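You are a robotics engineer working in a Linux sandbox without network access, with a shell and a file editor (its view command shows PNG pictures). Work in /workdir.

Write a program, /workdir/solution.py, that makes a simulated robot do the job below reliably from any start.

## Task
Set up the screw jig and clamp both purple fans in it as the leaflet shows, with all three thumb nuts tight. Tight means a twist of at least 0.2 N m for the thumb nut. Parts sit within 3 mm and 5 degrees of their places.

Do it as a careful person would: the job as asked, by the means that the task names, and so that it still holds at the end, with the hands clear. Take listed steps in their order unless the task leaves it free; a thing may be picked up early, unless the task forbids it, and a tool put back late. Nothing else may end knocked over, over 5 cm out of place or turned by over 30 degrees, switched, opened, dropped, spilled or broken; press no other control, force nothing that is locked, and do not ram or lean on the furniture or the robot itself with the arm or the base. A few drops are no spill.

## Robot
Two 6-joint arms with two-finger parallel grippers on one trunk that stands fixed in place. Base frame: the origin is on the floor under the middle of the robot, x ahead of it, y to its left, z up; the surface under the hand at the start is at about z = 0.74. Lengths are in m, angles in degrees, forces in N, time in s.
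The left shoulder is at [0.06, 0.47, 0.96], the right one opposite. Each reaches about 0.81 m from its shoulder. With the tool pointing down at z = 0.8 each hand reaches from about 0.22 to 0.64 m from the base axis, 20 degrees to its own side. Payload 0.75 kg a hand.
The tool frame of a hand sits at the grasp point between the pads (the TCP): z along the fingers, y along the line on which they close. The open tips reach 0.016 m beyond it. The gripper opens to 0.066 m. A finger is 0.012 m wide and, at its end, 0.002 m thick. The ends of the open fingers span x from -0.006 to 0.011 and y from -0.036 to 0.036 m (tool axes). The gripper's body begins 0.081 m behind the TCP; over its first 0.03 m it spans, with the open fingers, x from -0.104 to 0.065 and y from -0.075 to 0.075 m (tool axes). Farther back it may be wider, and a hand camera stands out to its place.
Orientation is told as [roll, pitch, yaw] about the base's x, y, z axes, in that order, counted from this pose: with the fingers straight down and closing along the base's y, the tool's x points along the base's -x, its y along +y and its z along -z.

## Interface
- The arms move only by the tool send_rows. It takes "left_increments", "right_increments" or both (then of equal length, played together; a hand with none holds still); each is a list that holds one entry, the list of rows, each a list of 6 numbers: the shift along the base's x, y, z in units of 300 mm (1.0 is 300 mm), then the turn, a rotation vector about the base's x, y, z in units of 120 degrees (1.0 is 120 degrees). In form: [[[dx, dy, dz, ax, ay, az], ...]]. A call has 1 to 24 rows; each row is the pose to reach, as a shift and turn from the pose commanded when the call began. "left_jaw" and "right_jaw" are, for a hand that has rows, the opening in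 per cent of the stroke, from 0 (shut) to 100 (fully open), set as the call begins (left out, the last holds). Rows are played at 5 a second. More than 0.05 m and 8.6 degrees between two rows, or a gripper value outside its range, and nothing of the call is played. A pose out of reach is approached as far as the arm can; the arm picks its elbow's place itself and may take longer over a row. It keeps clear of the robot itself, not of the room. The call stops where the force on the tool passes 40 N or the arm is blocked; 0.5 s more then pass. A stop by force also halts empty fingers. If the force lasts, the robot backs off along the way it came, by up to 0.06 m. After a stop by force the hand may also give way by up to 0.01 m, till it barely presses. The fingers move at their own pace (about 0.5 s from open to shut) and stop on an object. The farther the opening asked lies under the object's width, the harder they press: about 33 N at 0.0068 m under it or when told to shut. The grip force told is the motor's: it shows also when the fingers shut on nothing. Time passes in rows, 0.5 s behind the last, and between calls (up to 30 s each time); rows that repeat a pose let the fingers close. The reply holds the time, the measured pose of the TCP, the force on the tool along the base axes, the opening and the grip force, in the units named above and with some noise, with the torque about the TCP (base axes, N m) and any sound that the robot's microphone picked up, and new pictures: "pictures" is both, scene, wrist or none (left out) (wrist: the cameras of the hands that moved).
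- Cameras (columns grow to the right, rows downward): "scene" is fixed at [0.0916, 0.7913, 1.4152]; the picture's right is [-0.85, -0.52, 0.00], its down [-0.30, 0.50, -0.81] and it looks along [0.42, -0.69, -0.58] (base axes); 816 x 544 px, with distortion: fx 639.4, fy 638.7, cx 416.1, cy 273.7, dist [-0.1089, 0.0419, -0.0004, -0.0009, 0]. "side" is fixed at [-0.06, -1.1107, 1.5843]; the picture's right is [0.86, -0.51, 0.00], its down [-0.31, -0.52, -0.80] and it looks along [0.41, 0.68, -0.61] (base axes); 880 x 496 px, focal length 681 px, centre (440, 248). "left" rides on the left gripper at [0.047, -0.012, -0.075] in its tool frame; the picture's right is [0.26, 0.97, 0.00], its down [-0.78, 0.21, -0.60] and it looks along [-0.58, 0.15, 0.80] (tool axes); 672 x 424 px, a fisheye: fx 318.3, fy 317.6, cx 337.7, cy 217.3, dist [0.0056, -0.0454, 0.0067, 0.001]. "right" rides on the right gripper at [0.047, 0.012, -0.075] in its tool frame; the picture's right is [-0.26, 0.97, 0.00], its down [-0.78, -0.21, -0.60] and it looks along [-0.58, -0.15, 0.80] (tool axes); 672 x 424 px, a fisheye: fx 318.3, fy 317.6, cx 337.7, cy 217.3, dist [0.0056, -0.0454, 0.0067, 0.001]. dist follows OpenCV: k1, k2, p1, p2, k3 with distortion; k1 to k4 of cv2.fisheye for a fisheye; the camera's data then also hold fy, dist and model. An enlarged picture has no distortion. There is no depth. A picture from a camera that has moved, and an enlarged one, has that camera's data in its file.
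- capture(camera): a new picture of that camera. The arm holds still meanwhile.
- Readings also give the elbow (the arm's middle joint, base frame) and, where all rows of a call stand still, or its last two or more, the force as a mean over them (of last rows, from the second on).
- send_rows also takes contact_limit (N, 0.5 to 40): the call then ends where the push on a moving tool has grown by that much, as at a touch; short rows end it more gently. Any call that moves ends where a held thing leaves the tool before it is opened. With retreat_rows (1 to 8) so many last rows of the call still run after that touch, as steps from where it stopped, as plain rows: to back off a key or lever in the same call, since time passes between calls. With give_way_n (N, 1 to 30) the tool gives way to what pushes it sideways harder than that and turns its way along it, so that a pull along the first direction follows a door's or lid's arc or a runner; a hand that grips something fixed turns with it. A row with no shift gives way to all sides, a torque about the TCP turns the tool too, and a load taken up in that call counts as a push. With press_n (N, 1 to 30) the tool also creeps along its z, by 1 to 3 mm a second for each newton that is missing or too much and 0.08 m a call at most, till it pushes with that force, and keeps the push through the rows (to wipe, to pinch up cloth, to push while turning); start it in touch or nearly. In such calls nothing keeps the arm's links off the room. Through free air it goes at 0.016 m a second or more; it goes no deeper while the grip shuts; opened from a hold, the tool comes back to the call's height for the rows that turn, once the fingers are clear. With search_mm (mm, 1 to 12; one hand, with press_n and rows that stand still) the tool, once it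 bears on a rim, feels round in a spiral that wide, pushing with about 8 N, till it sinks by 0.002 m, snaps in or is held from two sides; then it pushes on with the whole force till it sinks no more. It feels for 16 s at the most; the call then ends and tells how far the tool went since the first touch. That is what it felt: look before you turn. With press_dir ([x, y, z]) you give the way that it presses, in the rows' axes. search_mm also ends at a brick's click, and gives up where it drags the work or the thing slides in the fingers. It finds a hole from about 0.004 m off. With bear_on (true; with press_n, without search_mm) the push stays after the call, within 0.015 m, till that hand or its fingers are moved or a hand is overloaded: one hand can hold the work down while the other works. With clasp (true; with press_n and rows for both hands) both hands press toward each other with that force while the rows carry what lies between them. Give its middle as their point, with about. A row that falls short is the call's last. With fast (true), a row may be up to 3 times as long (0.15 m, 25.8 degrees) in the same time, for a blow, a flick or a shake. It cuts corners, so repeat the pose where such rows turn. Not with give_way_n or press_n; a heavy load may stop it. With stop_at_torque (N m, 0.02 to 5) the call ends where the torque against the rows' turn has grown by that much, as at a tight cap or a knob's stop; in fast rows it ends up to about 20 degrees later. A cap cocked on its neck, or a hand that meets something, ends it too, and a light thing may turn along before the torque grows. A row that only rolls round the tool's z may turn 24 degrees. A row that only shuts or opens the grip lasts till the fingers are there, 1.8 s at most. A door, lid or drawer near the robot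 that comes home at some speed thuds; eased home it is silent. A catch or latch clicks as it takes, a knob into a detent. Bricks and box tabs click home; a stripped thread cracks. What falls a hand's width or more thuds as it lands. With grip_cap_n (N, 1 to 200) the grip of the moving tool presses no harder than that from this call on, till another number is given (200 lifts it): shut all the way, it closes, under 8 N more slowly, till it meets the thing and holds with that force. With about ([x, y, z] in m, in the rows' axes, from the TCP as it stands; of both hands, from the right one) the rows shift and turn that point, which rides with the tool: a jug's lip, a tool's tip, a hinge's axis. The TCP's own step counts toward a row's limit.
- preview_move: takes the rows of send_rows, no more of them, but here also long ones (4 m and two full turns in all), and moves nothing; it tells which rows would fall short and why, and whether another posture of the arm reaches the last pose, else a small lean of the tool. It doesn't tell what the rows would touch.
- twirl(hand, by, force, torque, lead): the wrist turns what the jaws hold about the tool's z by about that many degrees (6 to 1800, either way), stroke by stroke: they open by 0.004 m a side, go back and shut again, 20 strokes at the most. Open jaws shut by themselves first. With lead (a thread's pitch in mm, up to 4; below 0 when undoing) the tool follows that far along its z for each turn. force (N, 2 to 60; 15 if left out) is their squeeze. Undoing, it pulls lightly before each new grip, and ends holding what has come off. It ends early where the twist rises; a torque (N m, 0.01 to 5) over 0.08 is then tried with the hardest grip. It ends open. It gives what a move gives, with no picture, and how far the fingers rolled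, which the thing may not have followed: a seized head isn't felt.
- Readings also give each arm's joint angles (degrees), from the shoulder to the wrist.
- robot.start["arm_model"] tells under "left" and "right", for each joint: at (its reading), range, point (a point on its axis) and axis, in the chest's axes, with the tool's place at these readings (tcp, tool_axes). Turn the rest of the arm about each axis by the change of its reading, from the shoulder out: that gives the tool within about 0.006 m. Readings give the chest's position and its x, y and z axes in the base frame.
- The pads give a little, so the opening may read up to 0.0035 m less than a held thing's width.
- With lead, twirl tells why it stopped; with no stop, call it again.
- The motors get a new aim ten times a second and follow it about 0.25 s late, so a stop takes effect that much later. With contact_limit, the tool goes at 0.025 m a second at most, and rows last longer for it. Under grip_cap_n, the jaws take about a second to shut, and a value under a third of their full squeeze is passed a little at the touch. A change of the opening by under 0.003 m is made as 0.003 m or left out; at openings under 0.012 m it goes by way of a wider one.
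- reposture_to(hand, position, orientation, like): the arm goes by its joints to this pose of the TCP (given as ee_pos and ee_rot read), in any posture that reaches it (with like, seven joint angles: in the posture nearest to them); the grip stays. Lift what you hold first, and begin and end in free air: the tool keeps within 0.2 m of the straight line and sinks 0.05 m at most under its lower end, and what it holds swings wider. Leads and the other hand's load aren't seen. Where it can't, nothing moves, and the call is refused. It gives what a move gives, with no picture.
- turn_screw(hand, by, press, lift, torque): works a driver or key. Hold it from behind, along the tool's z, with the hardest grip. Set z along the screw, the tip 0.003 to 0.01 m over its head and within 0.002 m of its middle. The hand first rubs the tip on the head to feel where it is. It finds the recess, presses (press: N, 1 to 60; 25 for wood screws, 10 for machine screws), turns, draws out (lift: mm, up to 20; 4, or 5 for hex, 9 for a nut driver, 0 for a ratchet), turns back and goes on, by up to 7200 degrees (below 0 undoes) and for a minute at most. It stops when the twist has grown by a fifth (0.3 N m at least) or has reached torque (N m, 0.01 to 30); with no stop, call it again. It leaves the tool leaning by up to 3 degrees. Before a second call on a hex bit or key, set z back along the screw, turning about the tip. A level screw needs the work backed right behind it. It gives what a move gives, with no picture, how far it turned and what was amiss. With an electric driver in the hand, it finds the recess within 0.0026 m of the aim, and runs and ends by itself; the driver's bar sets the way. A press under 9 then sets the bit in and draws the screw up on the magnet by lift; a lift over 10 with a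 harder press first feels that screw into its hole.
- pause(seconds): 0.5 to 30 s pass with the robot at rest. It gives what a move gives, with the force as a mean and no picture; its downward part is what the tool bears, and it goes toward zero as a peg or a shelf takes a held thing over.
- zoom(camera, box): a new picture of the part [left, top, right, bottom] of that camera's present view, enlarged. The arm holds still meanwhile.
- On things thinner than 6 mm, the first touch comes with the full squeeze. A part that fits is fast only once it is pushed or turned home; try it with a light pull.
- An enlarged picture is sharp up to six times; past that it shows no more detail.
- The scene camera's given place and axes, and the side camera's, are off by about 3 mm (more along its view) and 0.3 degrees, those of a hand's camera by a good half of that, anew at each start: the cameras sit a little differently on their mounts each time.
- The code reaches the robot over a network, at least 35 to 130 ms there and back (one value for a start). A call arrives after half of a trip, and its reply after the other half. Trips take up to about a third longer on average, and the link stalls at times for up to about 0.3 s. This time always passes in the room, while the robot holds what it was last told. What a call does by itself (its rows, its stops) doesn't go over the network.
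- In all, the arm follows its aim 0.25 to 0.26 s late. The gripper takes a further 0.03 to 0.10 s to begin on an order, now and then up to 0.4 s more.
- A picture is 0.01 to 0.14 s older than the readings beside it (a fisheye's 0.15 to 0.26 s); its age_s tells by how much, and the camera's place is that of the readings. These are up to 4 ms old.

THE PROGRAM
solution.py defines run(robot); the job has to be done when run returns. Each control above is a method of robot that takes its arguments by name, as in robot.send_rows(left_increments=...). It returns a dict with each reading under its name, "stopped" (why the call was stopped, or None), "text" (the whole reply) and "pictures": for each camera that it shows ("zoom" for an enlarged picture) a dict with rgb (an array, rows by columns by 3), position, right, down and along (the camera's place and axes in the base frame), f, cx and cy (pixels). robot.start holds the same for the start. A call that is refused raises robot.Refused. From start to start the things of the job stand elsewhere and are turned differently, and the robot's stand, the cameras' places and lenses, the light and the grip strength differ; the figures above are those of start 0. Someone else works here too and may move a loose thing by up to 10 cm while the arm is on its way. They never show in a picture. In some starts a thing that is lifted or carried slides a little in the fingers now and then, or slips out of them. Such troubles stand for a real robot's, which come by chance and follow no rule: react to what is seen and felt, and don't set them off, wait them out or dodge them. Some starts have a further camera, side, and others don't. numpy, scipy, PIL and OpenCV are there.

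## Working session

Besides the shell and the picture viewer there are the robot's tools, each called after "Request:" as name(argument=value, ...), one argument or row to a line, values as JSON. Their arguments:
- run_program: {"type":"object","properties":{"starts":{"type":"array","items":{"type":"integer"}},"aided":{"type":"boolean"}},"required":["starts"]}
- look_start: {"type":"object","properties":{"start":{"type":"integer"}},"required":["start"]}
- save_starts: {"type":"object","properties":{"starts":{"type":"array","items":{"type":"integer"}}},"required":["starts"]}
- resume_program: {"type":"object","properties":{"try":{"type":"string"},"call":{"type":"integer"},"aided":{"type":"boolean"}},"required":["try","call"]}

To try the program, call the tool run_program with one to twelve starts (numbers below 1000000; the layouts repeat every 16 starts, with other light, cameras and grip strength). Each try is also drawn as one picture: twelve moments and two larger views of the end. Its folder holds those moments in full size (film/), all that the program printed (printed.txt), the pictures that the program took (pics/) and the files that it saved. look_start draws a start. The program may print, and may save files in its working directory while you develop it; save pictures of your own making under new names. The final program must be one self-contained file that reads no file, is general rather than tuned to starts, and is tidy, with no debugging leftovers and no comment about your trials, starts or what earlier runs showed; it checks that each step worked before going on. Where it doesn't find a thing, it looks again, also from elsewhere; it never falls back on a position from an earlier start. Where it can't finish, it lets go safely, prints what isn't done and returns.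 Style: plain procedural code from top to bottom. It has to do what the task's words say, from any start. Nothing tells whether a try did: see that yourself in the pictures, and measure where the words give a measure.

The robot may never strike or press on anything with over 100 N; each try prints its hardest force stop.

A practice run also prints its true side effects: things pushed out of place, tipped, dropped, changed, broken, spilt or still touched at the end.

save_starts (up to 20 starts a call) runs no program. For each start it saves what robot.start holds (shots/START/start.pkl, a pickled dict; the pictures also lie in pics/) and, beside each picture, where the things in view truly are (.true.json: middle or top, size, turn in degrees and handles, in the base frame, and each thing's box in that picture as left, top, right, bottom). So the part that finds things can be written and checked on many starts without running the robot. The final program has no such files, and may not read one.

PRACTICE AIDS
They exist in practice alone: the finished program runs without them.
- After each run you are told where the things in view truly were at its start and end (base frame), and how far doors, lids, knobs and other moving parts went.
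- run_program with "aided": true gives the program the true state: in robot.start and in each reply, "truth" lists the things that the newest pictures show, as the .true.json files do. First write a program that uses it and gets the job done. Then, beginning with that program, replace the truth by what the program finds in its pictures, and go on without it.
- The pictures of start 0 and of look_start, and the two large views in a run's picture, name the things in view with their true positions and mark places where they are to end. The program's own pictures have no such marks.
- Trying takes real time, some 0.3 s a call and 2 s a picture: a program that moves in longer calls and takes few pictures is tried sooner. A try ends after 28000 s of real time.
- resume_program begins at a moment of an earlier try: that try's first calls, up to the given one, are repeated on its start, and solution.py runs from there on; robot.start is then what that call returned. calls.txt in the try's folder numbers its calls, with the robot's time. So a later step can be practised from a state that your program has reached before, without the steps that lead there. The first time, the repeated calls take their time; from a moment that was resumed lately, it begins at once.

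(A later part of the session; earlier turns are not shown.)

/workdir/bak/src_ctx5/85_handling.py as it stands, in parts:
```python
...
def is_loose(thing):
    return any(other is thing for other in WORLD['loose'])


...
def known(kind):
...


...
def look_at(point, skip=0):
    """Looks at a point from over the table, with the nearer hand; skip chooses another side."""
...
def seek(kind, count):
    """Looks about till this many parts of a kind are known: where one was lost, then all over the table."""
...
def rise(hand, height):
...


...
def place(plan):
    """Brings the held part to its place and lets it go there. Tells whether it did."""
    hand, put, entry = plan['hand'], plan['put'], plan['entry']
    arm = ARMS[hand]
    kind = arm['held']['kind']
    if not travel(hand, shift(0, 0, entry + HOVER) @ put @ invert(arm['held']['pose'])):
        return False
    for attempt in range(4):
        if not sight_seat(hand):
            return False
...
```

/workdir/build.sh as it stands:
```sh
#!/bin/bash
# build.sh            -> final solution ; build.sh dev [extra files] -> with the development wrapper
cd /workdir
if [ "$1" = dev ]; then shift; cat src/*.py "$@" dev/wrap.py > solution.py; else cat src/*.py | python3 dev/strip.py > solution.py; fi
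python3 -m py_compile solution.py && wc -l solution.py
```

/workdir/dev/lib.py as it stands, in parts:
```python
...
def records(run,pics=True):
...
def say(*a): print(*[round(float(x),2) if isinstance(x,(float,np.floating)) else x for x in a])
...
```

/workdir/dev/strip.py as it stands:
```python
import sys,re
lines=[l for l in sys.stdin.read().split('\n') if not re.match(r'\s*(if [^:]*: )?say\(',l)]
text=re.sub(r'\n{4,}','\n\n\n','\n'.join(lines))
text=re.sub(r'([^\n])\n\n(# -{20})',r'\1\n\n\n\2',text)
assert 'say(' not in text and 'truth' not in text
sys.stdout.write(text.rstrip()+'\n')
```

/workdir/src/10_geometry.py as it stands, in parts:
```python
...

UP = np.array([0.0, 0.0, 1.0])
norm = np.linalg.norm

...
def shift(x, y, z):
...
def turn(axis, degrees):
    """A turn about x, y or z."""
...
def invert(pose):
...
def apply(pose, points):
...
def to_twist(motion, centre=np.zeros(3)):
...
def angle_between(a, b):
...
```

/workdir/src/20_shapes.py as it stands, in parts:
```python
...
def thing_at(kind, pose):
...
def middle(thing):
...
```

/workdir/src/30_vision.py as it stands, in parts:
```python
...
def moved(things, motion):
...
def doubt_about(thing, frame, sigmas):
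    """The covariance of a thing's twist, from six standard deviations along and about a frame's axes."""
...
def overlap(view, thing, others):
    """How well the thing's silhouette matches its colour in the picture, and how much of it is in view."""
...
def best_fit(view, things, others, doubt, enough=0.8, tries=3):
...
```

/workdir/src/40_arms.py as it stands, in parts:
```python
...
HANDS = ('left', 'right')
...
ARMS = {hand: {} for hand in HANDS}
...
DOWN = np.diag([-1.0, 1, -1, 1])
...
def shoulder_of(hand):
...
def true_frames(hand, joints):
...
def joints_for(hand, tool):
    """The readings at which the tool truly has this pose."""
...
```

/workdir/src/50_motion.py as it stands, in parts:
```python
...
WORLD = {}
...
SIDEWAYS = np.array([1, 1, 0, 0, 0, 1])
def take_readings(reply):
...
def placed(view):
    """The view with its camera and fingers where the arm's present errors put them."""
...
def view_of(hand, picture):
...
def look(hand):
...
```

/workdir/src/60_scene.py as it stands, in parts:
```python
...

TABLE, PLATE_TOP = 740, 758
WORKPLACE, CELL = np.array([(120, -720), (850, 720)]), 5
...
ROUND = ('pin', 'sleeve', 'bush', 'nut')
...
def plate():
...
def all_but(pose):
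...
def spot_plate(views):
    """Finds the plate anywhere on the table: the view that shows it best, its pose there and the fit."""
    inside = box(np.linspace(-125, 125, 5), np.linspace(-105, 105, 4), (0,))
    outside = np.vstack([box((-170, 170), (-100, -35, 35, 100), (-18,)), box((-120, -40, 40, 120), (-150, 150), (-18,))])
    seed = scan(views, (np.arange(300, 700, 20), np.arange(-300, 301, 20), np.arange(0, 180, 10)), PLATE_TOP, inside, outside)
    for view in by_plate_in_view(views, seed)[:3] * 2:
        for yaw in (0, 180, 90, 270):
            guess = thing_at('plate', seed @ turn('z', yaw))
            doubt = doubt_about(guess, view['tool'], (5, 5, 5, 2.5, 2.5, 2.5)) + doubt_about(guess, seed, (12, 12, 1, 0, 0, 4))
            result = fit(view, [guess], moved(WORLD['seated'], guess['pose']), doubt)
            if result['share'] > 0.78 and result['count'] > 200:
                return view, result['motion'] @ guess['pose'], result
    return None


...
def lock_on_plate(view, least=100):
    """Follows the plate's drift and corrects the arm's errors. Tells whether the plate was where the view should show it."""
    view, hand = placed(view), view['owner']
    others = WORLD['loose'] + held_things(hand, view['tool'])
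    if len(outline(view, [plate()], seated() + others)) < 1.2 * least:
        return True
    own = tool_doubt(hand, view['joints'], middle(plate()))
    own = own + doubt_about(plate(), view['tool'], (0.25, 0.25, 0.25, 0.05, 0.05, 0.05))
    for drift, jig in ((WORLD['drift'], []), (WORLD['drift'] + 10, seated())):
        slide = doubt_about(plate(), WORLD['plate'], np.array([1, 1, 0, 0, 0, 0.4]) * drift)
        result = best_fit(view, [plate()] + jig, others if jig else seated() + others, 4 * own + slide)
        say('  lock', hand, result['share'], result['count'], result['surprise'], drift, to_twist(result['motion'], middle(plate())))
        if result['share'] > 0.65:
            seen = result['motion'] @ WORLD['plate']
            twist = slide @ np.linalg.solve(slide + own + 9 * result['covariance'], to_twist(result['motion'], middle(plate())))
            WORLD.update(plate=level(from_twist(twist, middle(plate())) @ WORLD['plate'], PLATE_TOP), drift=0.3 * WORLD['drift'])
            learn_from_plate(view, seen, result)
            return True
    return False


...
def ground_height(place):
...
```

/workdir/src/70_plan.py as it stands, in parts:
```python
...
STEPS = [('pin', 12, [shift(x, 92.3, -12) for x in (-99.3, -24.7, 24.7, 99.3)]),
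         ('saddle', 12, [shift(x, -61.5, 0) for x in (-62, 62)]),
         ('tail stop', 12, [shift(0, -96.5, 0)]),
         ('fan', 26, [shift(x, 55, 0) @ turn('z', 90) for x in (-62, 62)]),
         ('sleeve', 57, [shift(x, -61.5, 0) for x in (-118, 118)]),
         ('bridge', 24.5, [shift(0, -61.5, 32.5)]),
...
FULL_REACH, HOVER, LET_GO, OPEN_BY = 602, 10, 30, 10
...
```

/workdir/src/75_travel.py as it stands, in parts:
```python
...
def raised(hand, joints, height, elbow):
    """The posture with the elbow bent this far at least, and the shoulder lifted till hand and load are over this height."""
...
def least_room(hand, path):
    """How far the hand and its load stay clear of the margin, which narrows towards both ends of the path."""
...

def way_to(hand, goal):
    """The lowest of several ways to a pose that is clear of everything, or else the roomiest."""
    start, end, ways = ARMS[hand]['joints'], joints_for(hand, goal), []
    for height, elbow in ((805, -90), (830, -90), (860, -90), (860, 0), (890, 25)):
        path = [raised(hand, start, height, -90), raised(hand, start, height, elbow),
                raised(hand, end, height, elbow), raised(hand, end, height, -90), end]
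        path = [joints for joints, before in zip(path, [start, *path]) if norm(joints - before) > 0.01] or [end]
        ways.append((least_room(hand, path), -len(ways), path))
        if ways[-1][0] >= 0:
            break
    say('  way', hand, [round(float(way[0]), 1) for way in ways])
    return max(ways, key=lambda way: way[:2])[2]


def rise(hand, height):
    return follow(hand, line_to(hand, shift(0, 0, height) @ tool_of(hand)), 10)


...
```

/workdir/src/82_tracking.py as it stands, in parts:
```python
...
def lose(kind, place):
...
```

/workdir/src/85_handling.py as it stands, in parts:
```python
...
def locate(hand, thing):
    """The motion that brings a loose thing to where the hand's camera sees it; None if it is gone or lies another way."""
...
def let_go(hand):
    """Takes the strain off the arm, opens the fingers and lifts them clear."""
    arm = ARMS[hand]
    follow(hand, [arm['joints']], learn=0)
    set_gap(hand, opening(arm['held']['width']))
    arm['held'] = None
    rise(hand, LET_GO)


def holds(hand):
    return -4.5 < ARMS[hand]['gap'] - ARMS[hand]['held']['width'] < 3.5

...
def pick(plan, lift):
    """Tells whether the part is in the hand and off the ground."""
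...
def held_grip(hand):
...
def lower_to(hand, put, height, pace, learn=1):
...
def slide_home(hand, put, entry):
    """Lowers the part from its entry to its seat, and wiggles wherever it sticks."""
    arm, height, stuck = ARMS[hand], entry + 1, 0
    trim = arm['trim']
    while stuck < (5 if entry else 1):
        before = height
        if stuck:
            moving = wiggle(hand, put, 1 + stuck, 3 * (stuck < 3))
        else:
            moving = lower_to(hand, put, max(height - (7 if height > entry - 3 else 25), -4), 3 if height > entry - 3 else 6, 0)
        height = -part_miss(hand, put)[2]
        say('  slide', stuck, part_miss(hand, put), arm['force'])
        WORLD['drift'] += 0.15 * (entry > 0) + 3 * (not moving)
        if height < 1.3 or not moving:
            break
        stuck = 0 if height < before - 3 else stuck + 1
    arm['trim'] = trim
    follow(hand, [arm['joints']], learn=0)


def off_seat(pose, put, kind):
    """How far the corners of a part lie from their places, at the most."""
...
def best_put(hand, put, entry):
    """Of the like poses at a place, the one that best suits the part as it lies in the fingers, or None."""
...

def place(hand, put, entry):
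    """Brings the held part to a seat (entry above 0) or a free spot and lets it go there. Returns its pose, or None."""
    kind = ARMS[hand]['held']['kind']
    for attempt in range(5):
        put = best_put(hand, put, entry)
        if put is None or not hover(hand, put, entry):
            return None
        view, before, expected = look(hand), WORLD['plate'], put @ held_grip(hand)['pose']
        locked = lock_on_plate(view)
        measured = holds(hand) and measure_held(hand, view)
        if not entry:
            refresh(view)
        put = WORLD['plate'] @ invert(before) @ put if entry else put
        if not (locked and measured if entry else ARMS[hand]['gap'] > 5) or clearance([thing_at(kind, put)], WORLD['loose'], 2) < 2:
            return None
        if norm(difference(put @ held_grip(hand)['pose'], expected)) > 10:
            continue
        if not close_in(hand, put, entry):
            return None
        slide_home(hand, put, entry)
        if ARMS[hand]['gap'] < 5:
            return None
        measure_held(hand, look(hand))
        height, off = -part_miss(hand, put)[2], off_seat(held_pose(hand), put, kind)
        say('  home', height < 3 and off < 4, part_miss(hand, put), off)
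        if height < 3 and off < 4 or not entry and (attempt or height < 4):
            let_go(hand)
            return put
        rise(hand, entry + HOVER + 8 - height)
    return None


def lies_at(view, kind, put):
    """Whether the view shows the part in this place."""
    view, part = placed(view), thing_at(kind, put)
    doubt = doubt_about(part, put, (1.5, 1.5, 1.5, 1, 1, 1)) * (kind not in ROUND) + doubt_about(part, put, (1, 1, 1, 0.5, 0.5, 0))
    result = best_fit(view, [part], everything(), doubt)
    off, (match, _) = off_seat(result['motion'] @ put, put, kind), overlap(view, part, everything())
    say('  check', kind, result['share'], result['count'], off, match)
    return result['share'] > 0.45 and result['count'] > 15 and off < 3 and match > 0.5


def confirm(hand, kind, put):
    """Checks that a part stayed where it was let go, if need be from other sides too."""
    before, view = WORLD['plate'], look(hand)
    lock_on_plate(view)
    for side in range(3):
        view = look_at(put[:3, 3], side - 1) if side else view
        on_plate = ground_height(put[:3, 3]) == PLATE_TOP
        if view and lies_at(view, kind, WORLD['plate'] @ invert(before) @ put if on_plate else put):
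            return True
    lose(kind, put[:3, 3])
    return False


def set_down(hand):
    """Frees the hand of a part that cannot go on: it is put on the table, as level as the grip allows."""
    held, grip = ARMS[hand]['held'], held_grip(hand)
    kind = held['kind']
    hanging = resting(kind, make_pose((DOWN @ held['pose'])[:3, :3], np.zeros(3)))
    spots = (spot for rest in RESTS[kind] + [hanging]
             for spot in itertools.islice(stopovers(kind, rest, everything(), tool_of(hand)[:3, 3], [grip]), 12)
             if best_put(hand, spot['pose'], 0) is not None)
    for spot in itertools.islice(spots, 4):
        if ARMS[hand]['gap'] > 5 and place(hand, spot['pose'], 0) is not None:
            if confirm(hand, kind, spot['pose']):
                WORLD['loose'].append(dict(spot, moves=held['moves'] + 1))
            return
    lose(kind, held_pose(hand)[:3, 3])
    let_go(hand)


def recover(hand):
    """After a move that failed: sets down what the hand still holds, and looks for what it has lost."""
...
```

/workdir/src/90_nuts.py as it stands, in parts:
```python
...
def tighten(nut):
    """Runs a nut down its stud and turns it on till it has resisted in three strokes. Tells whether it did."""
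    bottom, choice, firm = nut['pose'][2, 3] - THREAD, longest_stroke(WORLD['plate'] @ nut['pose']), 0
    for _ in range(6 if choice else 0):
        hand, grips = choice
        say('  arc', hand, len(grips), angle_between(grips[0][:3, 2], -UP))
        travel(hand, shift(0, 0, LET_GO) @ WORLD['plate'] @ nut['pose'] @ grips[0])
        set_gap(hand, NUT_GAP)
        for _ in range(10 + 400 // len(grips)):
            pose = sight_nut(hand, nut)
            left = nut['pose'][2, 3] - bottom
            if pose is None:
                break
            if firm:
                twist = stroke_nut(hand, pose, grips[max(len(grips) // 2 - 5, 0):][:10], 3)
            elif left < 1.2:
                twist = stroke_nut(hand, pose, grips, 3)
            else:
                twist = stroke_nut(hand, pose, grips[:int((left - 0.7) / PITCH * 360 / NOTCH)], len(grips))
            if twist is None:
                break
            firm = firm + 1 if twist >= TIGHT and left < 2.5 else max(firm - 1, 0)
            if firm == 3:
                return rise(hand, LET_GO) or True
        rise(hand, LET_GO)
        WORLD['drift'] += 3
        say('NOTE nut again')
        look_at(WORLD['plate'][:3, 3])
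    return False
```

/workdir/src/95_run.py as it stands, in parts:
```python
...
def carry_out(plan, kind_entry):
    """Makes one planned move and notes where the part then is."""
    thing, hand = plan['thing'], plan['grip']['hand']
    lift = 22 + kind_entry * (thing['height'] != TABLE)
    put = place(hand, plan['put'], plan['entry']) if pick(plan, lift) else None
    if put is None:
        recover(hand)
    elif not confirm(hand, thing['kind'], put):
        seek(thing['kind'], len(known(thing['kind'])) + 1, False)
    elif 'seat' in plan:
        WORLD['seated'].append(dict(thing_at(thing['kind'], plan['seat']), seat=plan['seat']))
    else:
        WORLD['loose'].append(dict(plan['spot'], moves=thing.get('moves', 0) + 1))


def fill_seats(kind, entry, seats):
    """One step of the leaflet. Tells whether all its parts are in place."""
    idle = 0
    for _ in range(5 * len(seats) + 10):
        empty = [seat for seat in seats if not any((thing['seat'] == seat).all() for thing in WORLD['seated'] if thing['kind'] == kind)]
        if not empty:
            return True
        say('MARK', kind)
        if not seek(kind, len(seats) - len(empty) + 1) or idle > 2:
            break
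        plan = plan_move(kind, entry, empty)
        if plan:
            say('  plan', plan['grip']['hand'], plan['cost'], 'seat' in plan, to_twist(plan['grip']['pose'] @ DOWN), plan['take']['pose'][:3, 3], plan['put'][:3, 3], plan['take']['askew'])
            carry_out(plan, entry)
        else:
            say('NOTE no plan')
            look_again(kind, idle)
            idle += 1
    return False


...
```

```bash
cd /workdir && python3 - <<'EOF'
s=open('src/75_travel.py').read()
a=s.index('def way_to'); b=s.index('def rise')
s=s[:a]+'''def drawn_in(hand, joints, pull):
    """The posture with the tool this much nearer to the shoulder, and a little higher."""
    tool = true_frames(hand, joints)[6]
    inward = (shoulder_of(hand) - tool)[:2, 3]
    return joints_for(hand, shift(*pull * inward / norm(inward), 0.4 * pull) @ tool) if pull else joints


def way_to(hand, goal):
    """The plainest of several ways to a pose that is clear of everything, or else the roomiest."""
    start, end, ways = ARMS[hand]['joints'], joints_for(hand, goal), []
    for pulls in ((0, 0), (90, 0), (0, 90), (90, 90), (170, 0), (170, 90), (90, 170)):
        first, last = drawn_in(hand, start, pulls[0]), drawn_in(hand, end, pulls[1])
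        for height, elbow in ((805, -90), (830, -90), (860, -90), (860, 0), (890, 25)):
            path = [first, raised(hand, first, height, -90), raised(hand, first, height, elbow),
                    raised(hand, last, height, elbow), raised(hand, last, height, -90), last, end]
            path = [joints for joints, before in zip(path, [start, *path]) if norm(joints - before) > 0.01] or [end]
            ways.append((least_room(hand, path) - sum(pulls) / 100, path))
            if ways[-1][0] >= -sum(pulls) / 100:
                break
        room, path = max(ways, key=lambda way: way[0])
        if room > -3:
            break
    say('  way', hand, [round(float(way[0]), 1) for way in ways])
    return path


'''+s[b:]
open('src/75_travel.py','w').write(s)
s=open('src/85_handling.py').read()
s=s.replace("lower_to(hand, put, max(height - (7 if height > entry - 3 else 25), -4), 3 if height > entry - 3 else 6, 0)","lower_to(hand, put, max(height - 7, -4), 3.6, SIDEWAYS)")
s=s.replace('''def confirm(hand, kind, put):
    """Checks that a part stayed where it was let go, if need be from other sides too."""
    before, view = WORLD['plate'], look(hand)
    lock_on_plate(view)
    for side in range(3):
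        view = look_at(put[:3, 3], side - 1) if side else view
        on_plate = ground_height(put[:3, 3]) == PLATE_TOP
        if view and lies_at(view, kind, WORLD['plate'] @ invert(before) @ put if on_plate else put):
            return True
    lose(kind, put[:3, 3])
    return False
''','''def confirm(hand, kind, put):
    """Checks that a part stayed in its seat, if need be from other sides too."""
    seat, view = invert(WORLD['plate']) @ put, look(hand)
    lock_on_plate(view)
    for side in range(3):
        view = look_at(put[:3, 3], side - 1) if side else view
        if view and lies_at(view, kind, WORLD['plate'] @ seat):
            return True
    lose(kind, put[:3, 3])
    return False


def note_spot(hand, spot, moves):
    """Takes note of a part that was set down, where the picture shows it."""
    WORLD['loose'].append(dict(spot, moves=moves))
    if locate(hand, WORLD['loose'][-1], 2) is None:
        seek(spot['kind'], len(known(spot['kind'])) + (not is_loose(spot)), False)
''')
open('src/85_handling.py','w').write(s)
EOF
cat > dev/g1.py <<'EOF'
exec(open('/workdir/dev/lib.py').read())
def at(run,n):
    R=records(run,False); W,A=R[n][2]['state']; WORLD.update(W); [ARMS[k].update(A[k]) for k in HANDS]; take_readings(R[n][2]); return R
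R=at('022_start3',564)
put=WORLD['plate']@STEPS[7][2][0]; put=best_put('right',put,22.5); t=time.time()
p=way_to('right',shift(0,0,40)@put@held_grip('right')['pose']); print(np.array(p),time.time()-t)
EOF
python3 dev/g1.py
```

```text
  way right [-90.5, -80.8, -54.3, -67.1, -39.6, -105.7, -95.4, -68.8, -77.8, -45.5, -93.6, -83.2, -72.9, -74.1, -51.1, -105.5, -96.2, -87.0, -86.9, -58.3, -109.6, -106.1, -76.5, -80.1, -48.6, -104.5, -101.5, -90.1, -89.7, -61.4, -89.3, -80.7, -72.1, -72.1, -64.5]
[[  17.74   33.87    1.2  -154.47   14.97  161.13]
 [  17.74   19.59   25.   -154.47   14.97  161.13]
 [  20.34   11.29   25.     54.07   66.33  -86.38]
 [  20.34   58.72  -50.71   54.07   66.33  -86.38]
 [  20.34   63.72  -50.71   54.07   66.33  -86.38]] 6.836537599563599
```

```bash
cd /workdir && cp bak/src_ctx6/75_travel.py src/75_travel.py && sed -i 's/(860, 0), (890, 25)):/(860, 0), (890, 25), (890, 50), (940, 65)):/' src/75_travel.py && python3 dev/g1.py; grep -h "  way" runs/022*/log.txt | awk '{n=NF; v=$n; gsub(/[\[\]]/,"",v); if (v+0<0) print}' | cut -c1-80
```

```text
  way right [-90.5, -80.8, -54.3, -67.1, -39.6, -35.5, 0.0]
[[  17.74   28.87    1.2  -154.47   14.97  161.13]
 [  17.74  -23.41   65.   -154.47   14.97  161.13]
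 [  20.34  -38.71   65.     54.07   66.33  -86.38]
 [  20.34   53.72  -50.71   54.07   66.33  -86.38]
 [  20.34   63.72  -50.71   54.07   66.33  -86.38]] 1.2773165702819824
[564 959]   way right [-97.4, -87.7, -52.0, -72.1, -43.4]
```

```bash
cd /workdir && python3 - <<'EOF'
import glob,re,numpy as np
v=[]
for f in sorted(glob.glob('runs/022*/log.txt')):
    kind=''
    for l in open(f):
        if 'MARK' in l: kind=l.split('MARK ')[1].strip()
        if '  lock' in l:
            t=l.split(); s=float(t[4]); v.append(s)
            if s<0.66: print(f[14:-8],t[0][1:],kind[:5],t[4:8],end=' | ')
print(); print(np.histogram(v,np.arange(.4,1.01,.05))[0])
EOF
python3 dev/pics.py 022_3:579 022_3:568
```

```text
0 241 fan ['0.57', '257', '1.08', '0.58'] | 0 241 fan ['0.56', '419', '0.88', '10.58'] | 0 265 fan ['0.58', '311', '0.72', '0.62'] | 0 265 fan ['0.52', '386', '0.65', '10.62'] | 0 516 clamp ['0.6', '215', '0.93', '0.9'] | 0 516 clamp ['0.59', '591', '0.67', '10.9'] | 0 545 nut ['0.58', '71', '0.86', '0.57'] | 0 1089 tight ['0.62', '273', '1.53', '0.57'] | 3 326 fan ['0.64', '453', '0.82', '0.87'] | 3 326 fan ['0.6', '609', '0.69', '10.87'] | 3 363 fan ['0.57', '328', '0.53', '0.69'] | 3 363 fan ['0.56', '606', '0.63', '10.69'] | 3 568 clamp ['0.54', '108', '1.05', '0.1'] | 3 579 clamp ['0.55', '152', '1.24', '0.31'] | 3 579 clamp ['0.55', '560', '1.19', '10.31'] | 3 624 nut ['0.59', '208', '0.91', '0.48'] | 3 1136 tight ['0.64', '260', '0.97', '0.57'] | 4 293 fan ['0.61', '268', '1.26', '0.45'] | 4 293 fan ['0.62', '297', '1.13', '10.45'] | 4 322 fan ['0.59', '199', '1.63', '0.44'] | 4 322 fan ['0.62', '543', '1.71', '10.44'] | 4 574 clamp ['0.53', '194', '0.66', '1.05'] | 4 574 clamp ['0.59', '536', '0.55', '11.05'] | 4 596 nut ['0.63', '79', '1.01', '0.62'] | 4 641 nut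 ['0.64', '243', '1.46', '0.33'] | 8 270 fan ['0.58', '365', '2.57', '1.36'] | 8 270 fan ['0.56', '487', '2.38', '11.36'] | 8 373 fan ['0.5', '167', '0.62', '2.31'] | 8 373 fan ['0.58', '514', '0.87', '12.31'] | 8 665 clamp ['0.56', '170', '0.27', '1.75'] | 8 665 clamp ['0.59', '581', '0.43', '11.75'] | 
[ 0  0  4 17 10  7 17 27 46 84 84 92]
```

```bash
cd /workdir && cat > dev/g2.py <<'EOF'
exec(open('/workdir/dev/lib.py').read())
import re,copy
rng=np.random.default_rng(1); S=[]
def say(*a):
    if a[0]=='  lock': S.append(a[2])
A1,A2=[],[]
for k in (0,3,8):
    run='022_start%d'%k; R=records(run,False)
    ns=sorted({int(l.split()[0][1:]) for l in open(f'/workdir/runs/{run}/log.txt') if '  lock' in l and int(l.split()[0][1:])>70})
    for i in ns[::5]:
        if 'state' not in R[i][2]: continue
        h=R[i][1]['camera']; p=dict(R[i][2]['pictures'][h]); p['rgb']=cv2.imdecode(p['rgb'],1)
        W,A=copy.deepcopy(R[i][2]['state']); WORLD.update(W); [ARMS[k].update(A[k]) for k in HANDS]; take_readings(R[i][2]); v=view_of(h,p)
        a=rng.uniform(0,6.3); d=rng.uniform(35,90); P=WORLD['plate']; WORLD['plate']=shift(d*np.cos(a),d*np.sin(a),0)@P@turn('z',rng.normal(0,5)); S.clear()
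        lock_on_plate(v)
        if len(S)==2: A1.append(S[0]); A2.append(S[1])
        elif S: print('accepted',run,i,S)
print(len(A1),np.sort(A1)[-6:],np.sort(A2)[-6:])
EOF
python3 dev/g2.py
```

```text
36 [0.26 0.26 0.3  0.33 0.41 0.42] [0.72 0.74 0.8  0.81 0.94 0.96]
```

```bash
cd /workdir && sed -i "s/if len(S)==2: A1.append(S\[0\]); A2.append(S\[1\])/if len(S)==2: A1.append(S[0]); A2.append((round(S[1],2),round(norm(difference(P,WORLD['plate'])),1)))/; s/np.sort(A2)\[-6:\]/[(float(a),float(b)) for a,b in sorted(A2)[-18:]]/" dev/g2.py && python3 dev/g2.py
```

```text
36 [0.26 0.26 0.3  0.33 0.41 0.42] [(0.29, 82.2), (0.3, 52.5), (0.32, 49.2), (0.32, 72.6), (0.32, 85.9), (0.33, 74.9), (0.34, 76.5), (0.35, 55.4), (0.36, 80.5), (0.49, 61.9), (0.55, 49.4), (0.67, 1.5), (0.72, 0.2), (0.74, 0.1), (0.8, 0.5), (0.81, 0.7), (0.94, 0.5), (0.96, 0.6)]
```

```bash
cd /workdir && python3 - <<'EOF'
import re
def sub(f,a,b):
    s=open(f).read(); assert a in s,(f,a); open(f,'w').write(s.replace(a,b))
sub('src/60_scene.py','''        if result['share'] > 0.65:
            seen = result['motion'] @ WORLD['plate']
            twist = slide @ np.linalg.solve(slide + own + 9 * result['covariance'], to_twist(result['motion'], middle(plate())))
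''','''        twist = to_twist(result['motion'], middle(plate()))
        if result['share'] > (0.48 if jig and norm(twist) < 3.5 else 0.65):
            seen = result['motion'] @ WORLD['plate']
            twist = slide @ np.linalg.solve(slide + own + 9 * result['covariance'], twist)
''')
sub('src/60_scene.py','''            return True
    return False


def spot_leaflet''','''            return True
    WORLD['drift'] = max(WORLD['drift'], LOST_PLATE)
    return False


def spot_leaflet''')
sub('src/60_scene.py','TABLE, PLATE_TOP = 740, 758','TABLE, PLATE_TOP, LOST_PLATE = 740, 758, 8')
s=open('src/85_handling.py').read()
a=s.index('def lies_at'); b=s.index('def set_down')
s=s[:a]+'''def sits_in_seat(view, part):
    view, part = placed(view), moved([part], WORLD['plate'])[0]
    kind, put = part['kind'], part['pose']
    doubt = doubt_about(part, put, (1.5, 1.5, 1.5, 1, 1, 1)) * (kind not in ROUND) + doubt_about(part, put, (1, 1, 1, 0.5, 0.5, 0))
    result = best_fit(view, [part], all_but(put), doubt)
    off, (match, _) = off_seat(result['motion'] @ put, put, kind), overlap(view, part, all_but(put))
    say('  check', kind, result['share'], result['count'], off, match)
    return result['share'] > 0.45 and result['count'] > 15 and off < 3 and match > 0.5


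def note_seat(hand, kind, seat):
    """Takes note of a part that was let go in its seat, if a picture from here or from another side shows it there."""
    WORLD['seated'].append(dict(thing_at(kind, seat), seat=seat))
    view, count = look(hand), len(known(kind))
    lock_on_plate(view)
    for side in range(3):
        view = look_at(apply(WORLD['plate'], seat[:3, 3]), side - 1) if side else view
        if view and sits_in_seat(view, WORLD['seated'][-1]):
            return
    WORLD['seated'].pop()
    lose(kind, apply(WORLD['plate'], seat[:3, 3]))
    seek(kind, count, False)


def note_spot(hand, spot, moves):
    """Takes note of a part that was set down on its way, where the picture shows it."""
    WORLD['loose'].append(dict(spot, moves=moves))
    count = len(known(spot['kind']))
    locate(hand, WORLD['loose'][-1])
    seek(spot['kind'], count, False)


'''+s[b:]
open('src/85_handling.py','w').write(s)
sub('src/85_handling.py','''        if ARMS[hand]['gap'] > 5 and place(hand, spot['pose'], 0) is not None:
            if confirm(hand, kind, spot['pose']):
                WORLD['loose'].append(dict(spot, moves=held['moves'] + 1))
            return
''','''        if ARMS[hand]['gap'] > 5 and place(hand, spot['pose'], 0):
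            note_spot(hand, spot, held['moves'] + 1)
            return
''')
s=open('src/85_handling.py').read()
a=s.index('def place('); b=s.index('def sits_in_seat')
body=s[a:b].replace('return None','return False').replace('return put','return True').replace("lets it go there. Returns its pose, or None.","lets it go there. Tells whether it did.")
open('src/85_handling.py','w').write(s[:a]+body+s[b:])
s=open('src/95_run.py').read()
a=s.index('    put = place(hand'); b=s.index('def fill_seats')
s=s[:a]+'''    if not (pick(plan, lift) and place(hand, plan['put'], plan['entry'])):
        recover(hand)
    elif 'seat' in plan:
        note_seat(hand, thing['kind'], plan['seat'])
    else:
        note_spot(hand, plan['spot'], thing.get('moves', 0) + 1)
    if WORLD['drift'] >= LOST_PLATE:
        look_at(WORLD['plate'][:3, 3])


'''+s[b:]
open('src/95_run.py','w').write(s)
sub('src/90_nuts.py',"                return rise(hand, LET_GO) or True\n        rise(hand, LET_GO)\n","                break\n        rise(hand, LET_GO)\n        if firm == 3:\n            return True\n")
sub('src/90_nuts.py',"angle_between(grips[0][:3, 2], -UP)","angle_between(grips[0][:3, 2], DOWN[2, :3])")
sub('src/10_geometry.py',"UP = np.array([0.0, 0.0, 1.0])\n","")
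EOF
grep -n "UP\b" src/*.py | head -3; cat dev/t9.py | head -30; ./build.sh dev; python3 dev/lint.py
```

```text
exec(open('/workdir/dev/t8.py').read().split("if __name__")[0])
def world_of(run):
    fn=(sorted(glob.glob(f'/workdir/runs/{run}/snap_*.pkl'))+[f'/workdir/dev/cache_{run}.pkl'])[0]
    if os.path.exists(fn):
        W,A=pickle.load(open(fn,'rb'))[:2]; WORLD.clear(); WORLD.update(W); [ARMS[h].update(A[h],held=None) for h in HANDS]; WORLD.update(lost=[],drift=0); [t.update(rest=RESTS['nut'][0]) for t in WORLD['loose'] if t['kind']=='nut']; return
    V=views_of(run); st=WORLD['robot'].start; take_readings(st); V+=[view_of(h,st['pictures'][h]) for h in HANDS]
    V=calibrate(V); WORLD['fixed']=[spot_leaflet(V)]; notice(V)
    WORLD['table']=map_table(V)
    pickle.dump(({k:v for k,v in WORLD.items() if k!='robot'},ARMS),open(fn,'wb'))
def describe(p):
    h=p['grip']['hand']; tl=('T' if p['grip']['width']==39.4 else '')+('A' if p['take']['askew'] else ''); p=dict(p,grip=p['grip']['pose']); ta,pu=p['take']['pose']@p['grip'],p['put']@p['grip']
    return '%s%s %.1f lean%d x%d r%d/%d'%(h[0].upper()+tl,'' if 'seat' in p else '>seat' if 'entry' in p['spot'] else '>(%d,%d,%d)'%tuple(p['put'][:3,3]),p['cost'],round(np.degrees(np.arctan2(p['grip'][2,0]*-1,-p['grip'][2,2]))),apply(p['grip'],(3.4,0,8))[0],rough_joints(h,ta)[1],rough_joints(h,pu)[1])
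if __name__=='__main__':
  say=lambda *a:None
  for run in sys.argv[1:]:
    world_of(run); t=time.time(); print('=====',run)
    for kind,entry,seats in STEPS:
        out=[]; seats=list(seats); t1=time.time()
        for _ in range(10):
            if not seats: break
            p=plan_move(kind,entry,seats)
            if not p: out.append('NONE' if any(t['kind']==kind for t in WORLD['loose']) else 'none'); WORLD['seated'].append(thing_at(kind,seats.pop(0))); continue
            out.append(describe(p)); WORLD['loose']=[t for t in WORLD['loose'] if t is not p['thing']]
            if 'seat' in p: WORLD['seated'].append(thing_at(kind,p['seat'])); seats=[q for q in seats if q is not p['seat']]
            else: WORLD['loose'].append(dict(p['spot'],moves=p['thing'].get('moves',0)+1))
        print(kind,' | '.join(out),'(%.0f s)'%(time.time()-t1))
    print('%.0f s'%(time.time()-t))
2053 solution.py
unused ['txt', '__init__', '__getattr__', 'dump']
```

```bash
cd /workdir && python3 - <<'EOF'
def sub(f,a,b):
    s=open(f).read(); assert a in s,(f,a); open(f,'w').write(s.replace(a,b))
sub('src/60_scene.py',"    WORLD['drift'] = max(WORLD['drift'], LOST_PLATE)\n","")
sub('src/85_handling.py',"        locked = lock_on_plate(view)\n        measured","        locked = lock_on_plate(view)\n        WORLD['drift'] += LOST_PLATE * (not locked)\n        measured")
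EOF
ls runs | tr '\n' ' '; ls dev/cache* 2>/dev/null; timeout 550 python3 dev/t9.py 022_start0 022_start3 022_start4 022_start8 014_start14 2>&1 | grep -E "=====|tail|fan|bridge|clamp|NONE|Error" | cut -c1-220
```

```text
002_start0 003_start0 004_start0 004_start16 005_start12 006_start0 006_start3 007_start0 008_start0 009_start0 009_start5 010_start0 011_start11 011_start14 011_start17 011_start18 011_start3 011_start4 011_start6 011_start8 012_start0 013_start0 014_start0 014_start3 014_start4 014_start8 015_start0 016_start0 017_start0 018_start0 019_start0 020_start0 021_start0 022_start0 022_start3 022_start4 022_start8 dev/cache_011_start14.pkl
dev/cache_011_start18.pkl
dev/cache_011_start3.pkl
dev/cache_011_start4.pkl
dev/cache_011_start6.pkl
dev/cache_011_start8.pkl
===== 022_start0
tail stop R 1.2 lean20 x0 r369/530 (0 s)
fan LT 11.6 lean20 x-70 r432/577 | L 0.5 lean20 x-64 r413/543 (3 s)
bridge R 0.9 lean20 x0 r503/555 (0 s)
clamp bar R 12.8 lean30 x-40 r477/597 (1 s)
===== 022_start3
tail stop R 1.1 lean10 x0 r526/555 (0 s)
fan L>seat 16.6 lean45 x-80 r442/567 | R 6.4 lean45 x-80 r580/484 | L 5.7 lean40 x-80 r464/574 (3 s)
bridge R 1.2 lean20 x0 r493/560 (0 s)
clamp bar R 21.3 lean55 x-56 r463/587 (1 s)
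===== 022_start4
tail stop R 1.7 lean20 x0 r428/550 (0 s)
fan L>(330,49,742) 17.6 lean10 x-64 r548/529 | RT 14.2 lean40 x-70 r381/564 | none (4 s)
bridge R 1.9 lean30 x0 r425/558 (0 s)
clamp bar R>(310,-40,740) 4.2 lean0 x0 r503/505 | L 1.2 lean30 x0 r470/542 (1 s)
===== 022_start8
tail stop RA>(580,-240,740) 24.8 lean50 x-22 r580/404 | R 0.8 lean10 x0 r542/502 (1 s)
fan L>(497,92,742) 9.1 lean10 x-64 r543/516 | R 5.9 lean30 x-80 r570/584 | none (2 s)
bridge R 0.1 lean10 x0 r485/517 (0 s)
clamp bar R 0.6 lean20 x0 r410/545 (0 s)
    world_of(run); t=time.time(); print('=====',run)
FileNotFoundError: [Errno 2] No such file or directory: '/workdir/runs/014_start14/rec.pkl'
```

```bash
cd /workdir && ./build.sh dev && python3 dev/lint.py
```

```text
2053 solution.py
unused ['dump', 'txt', '__init__', '__getattr__']
```

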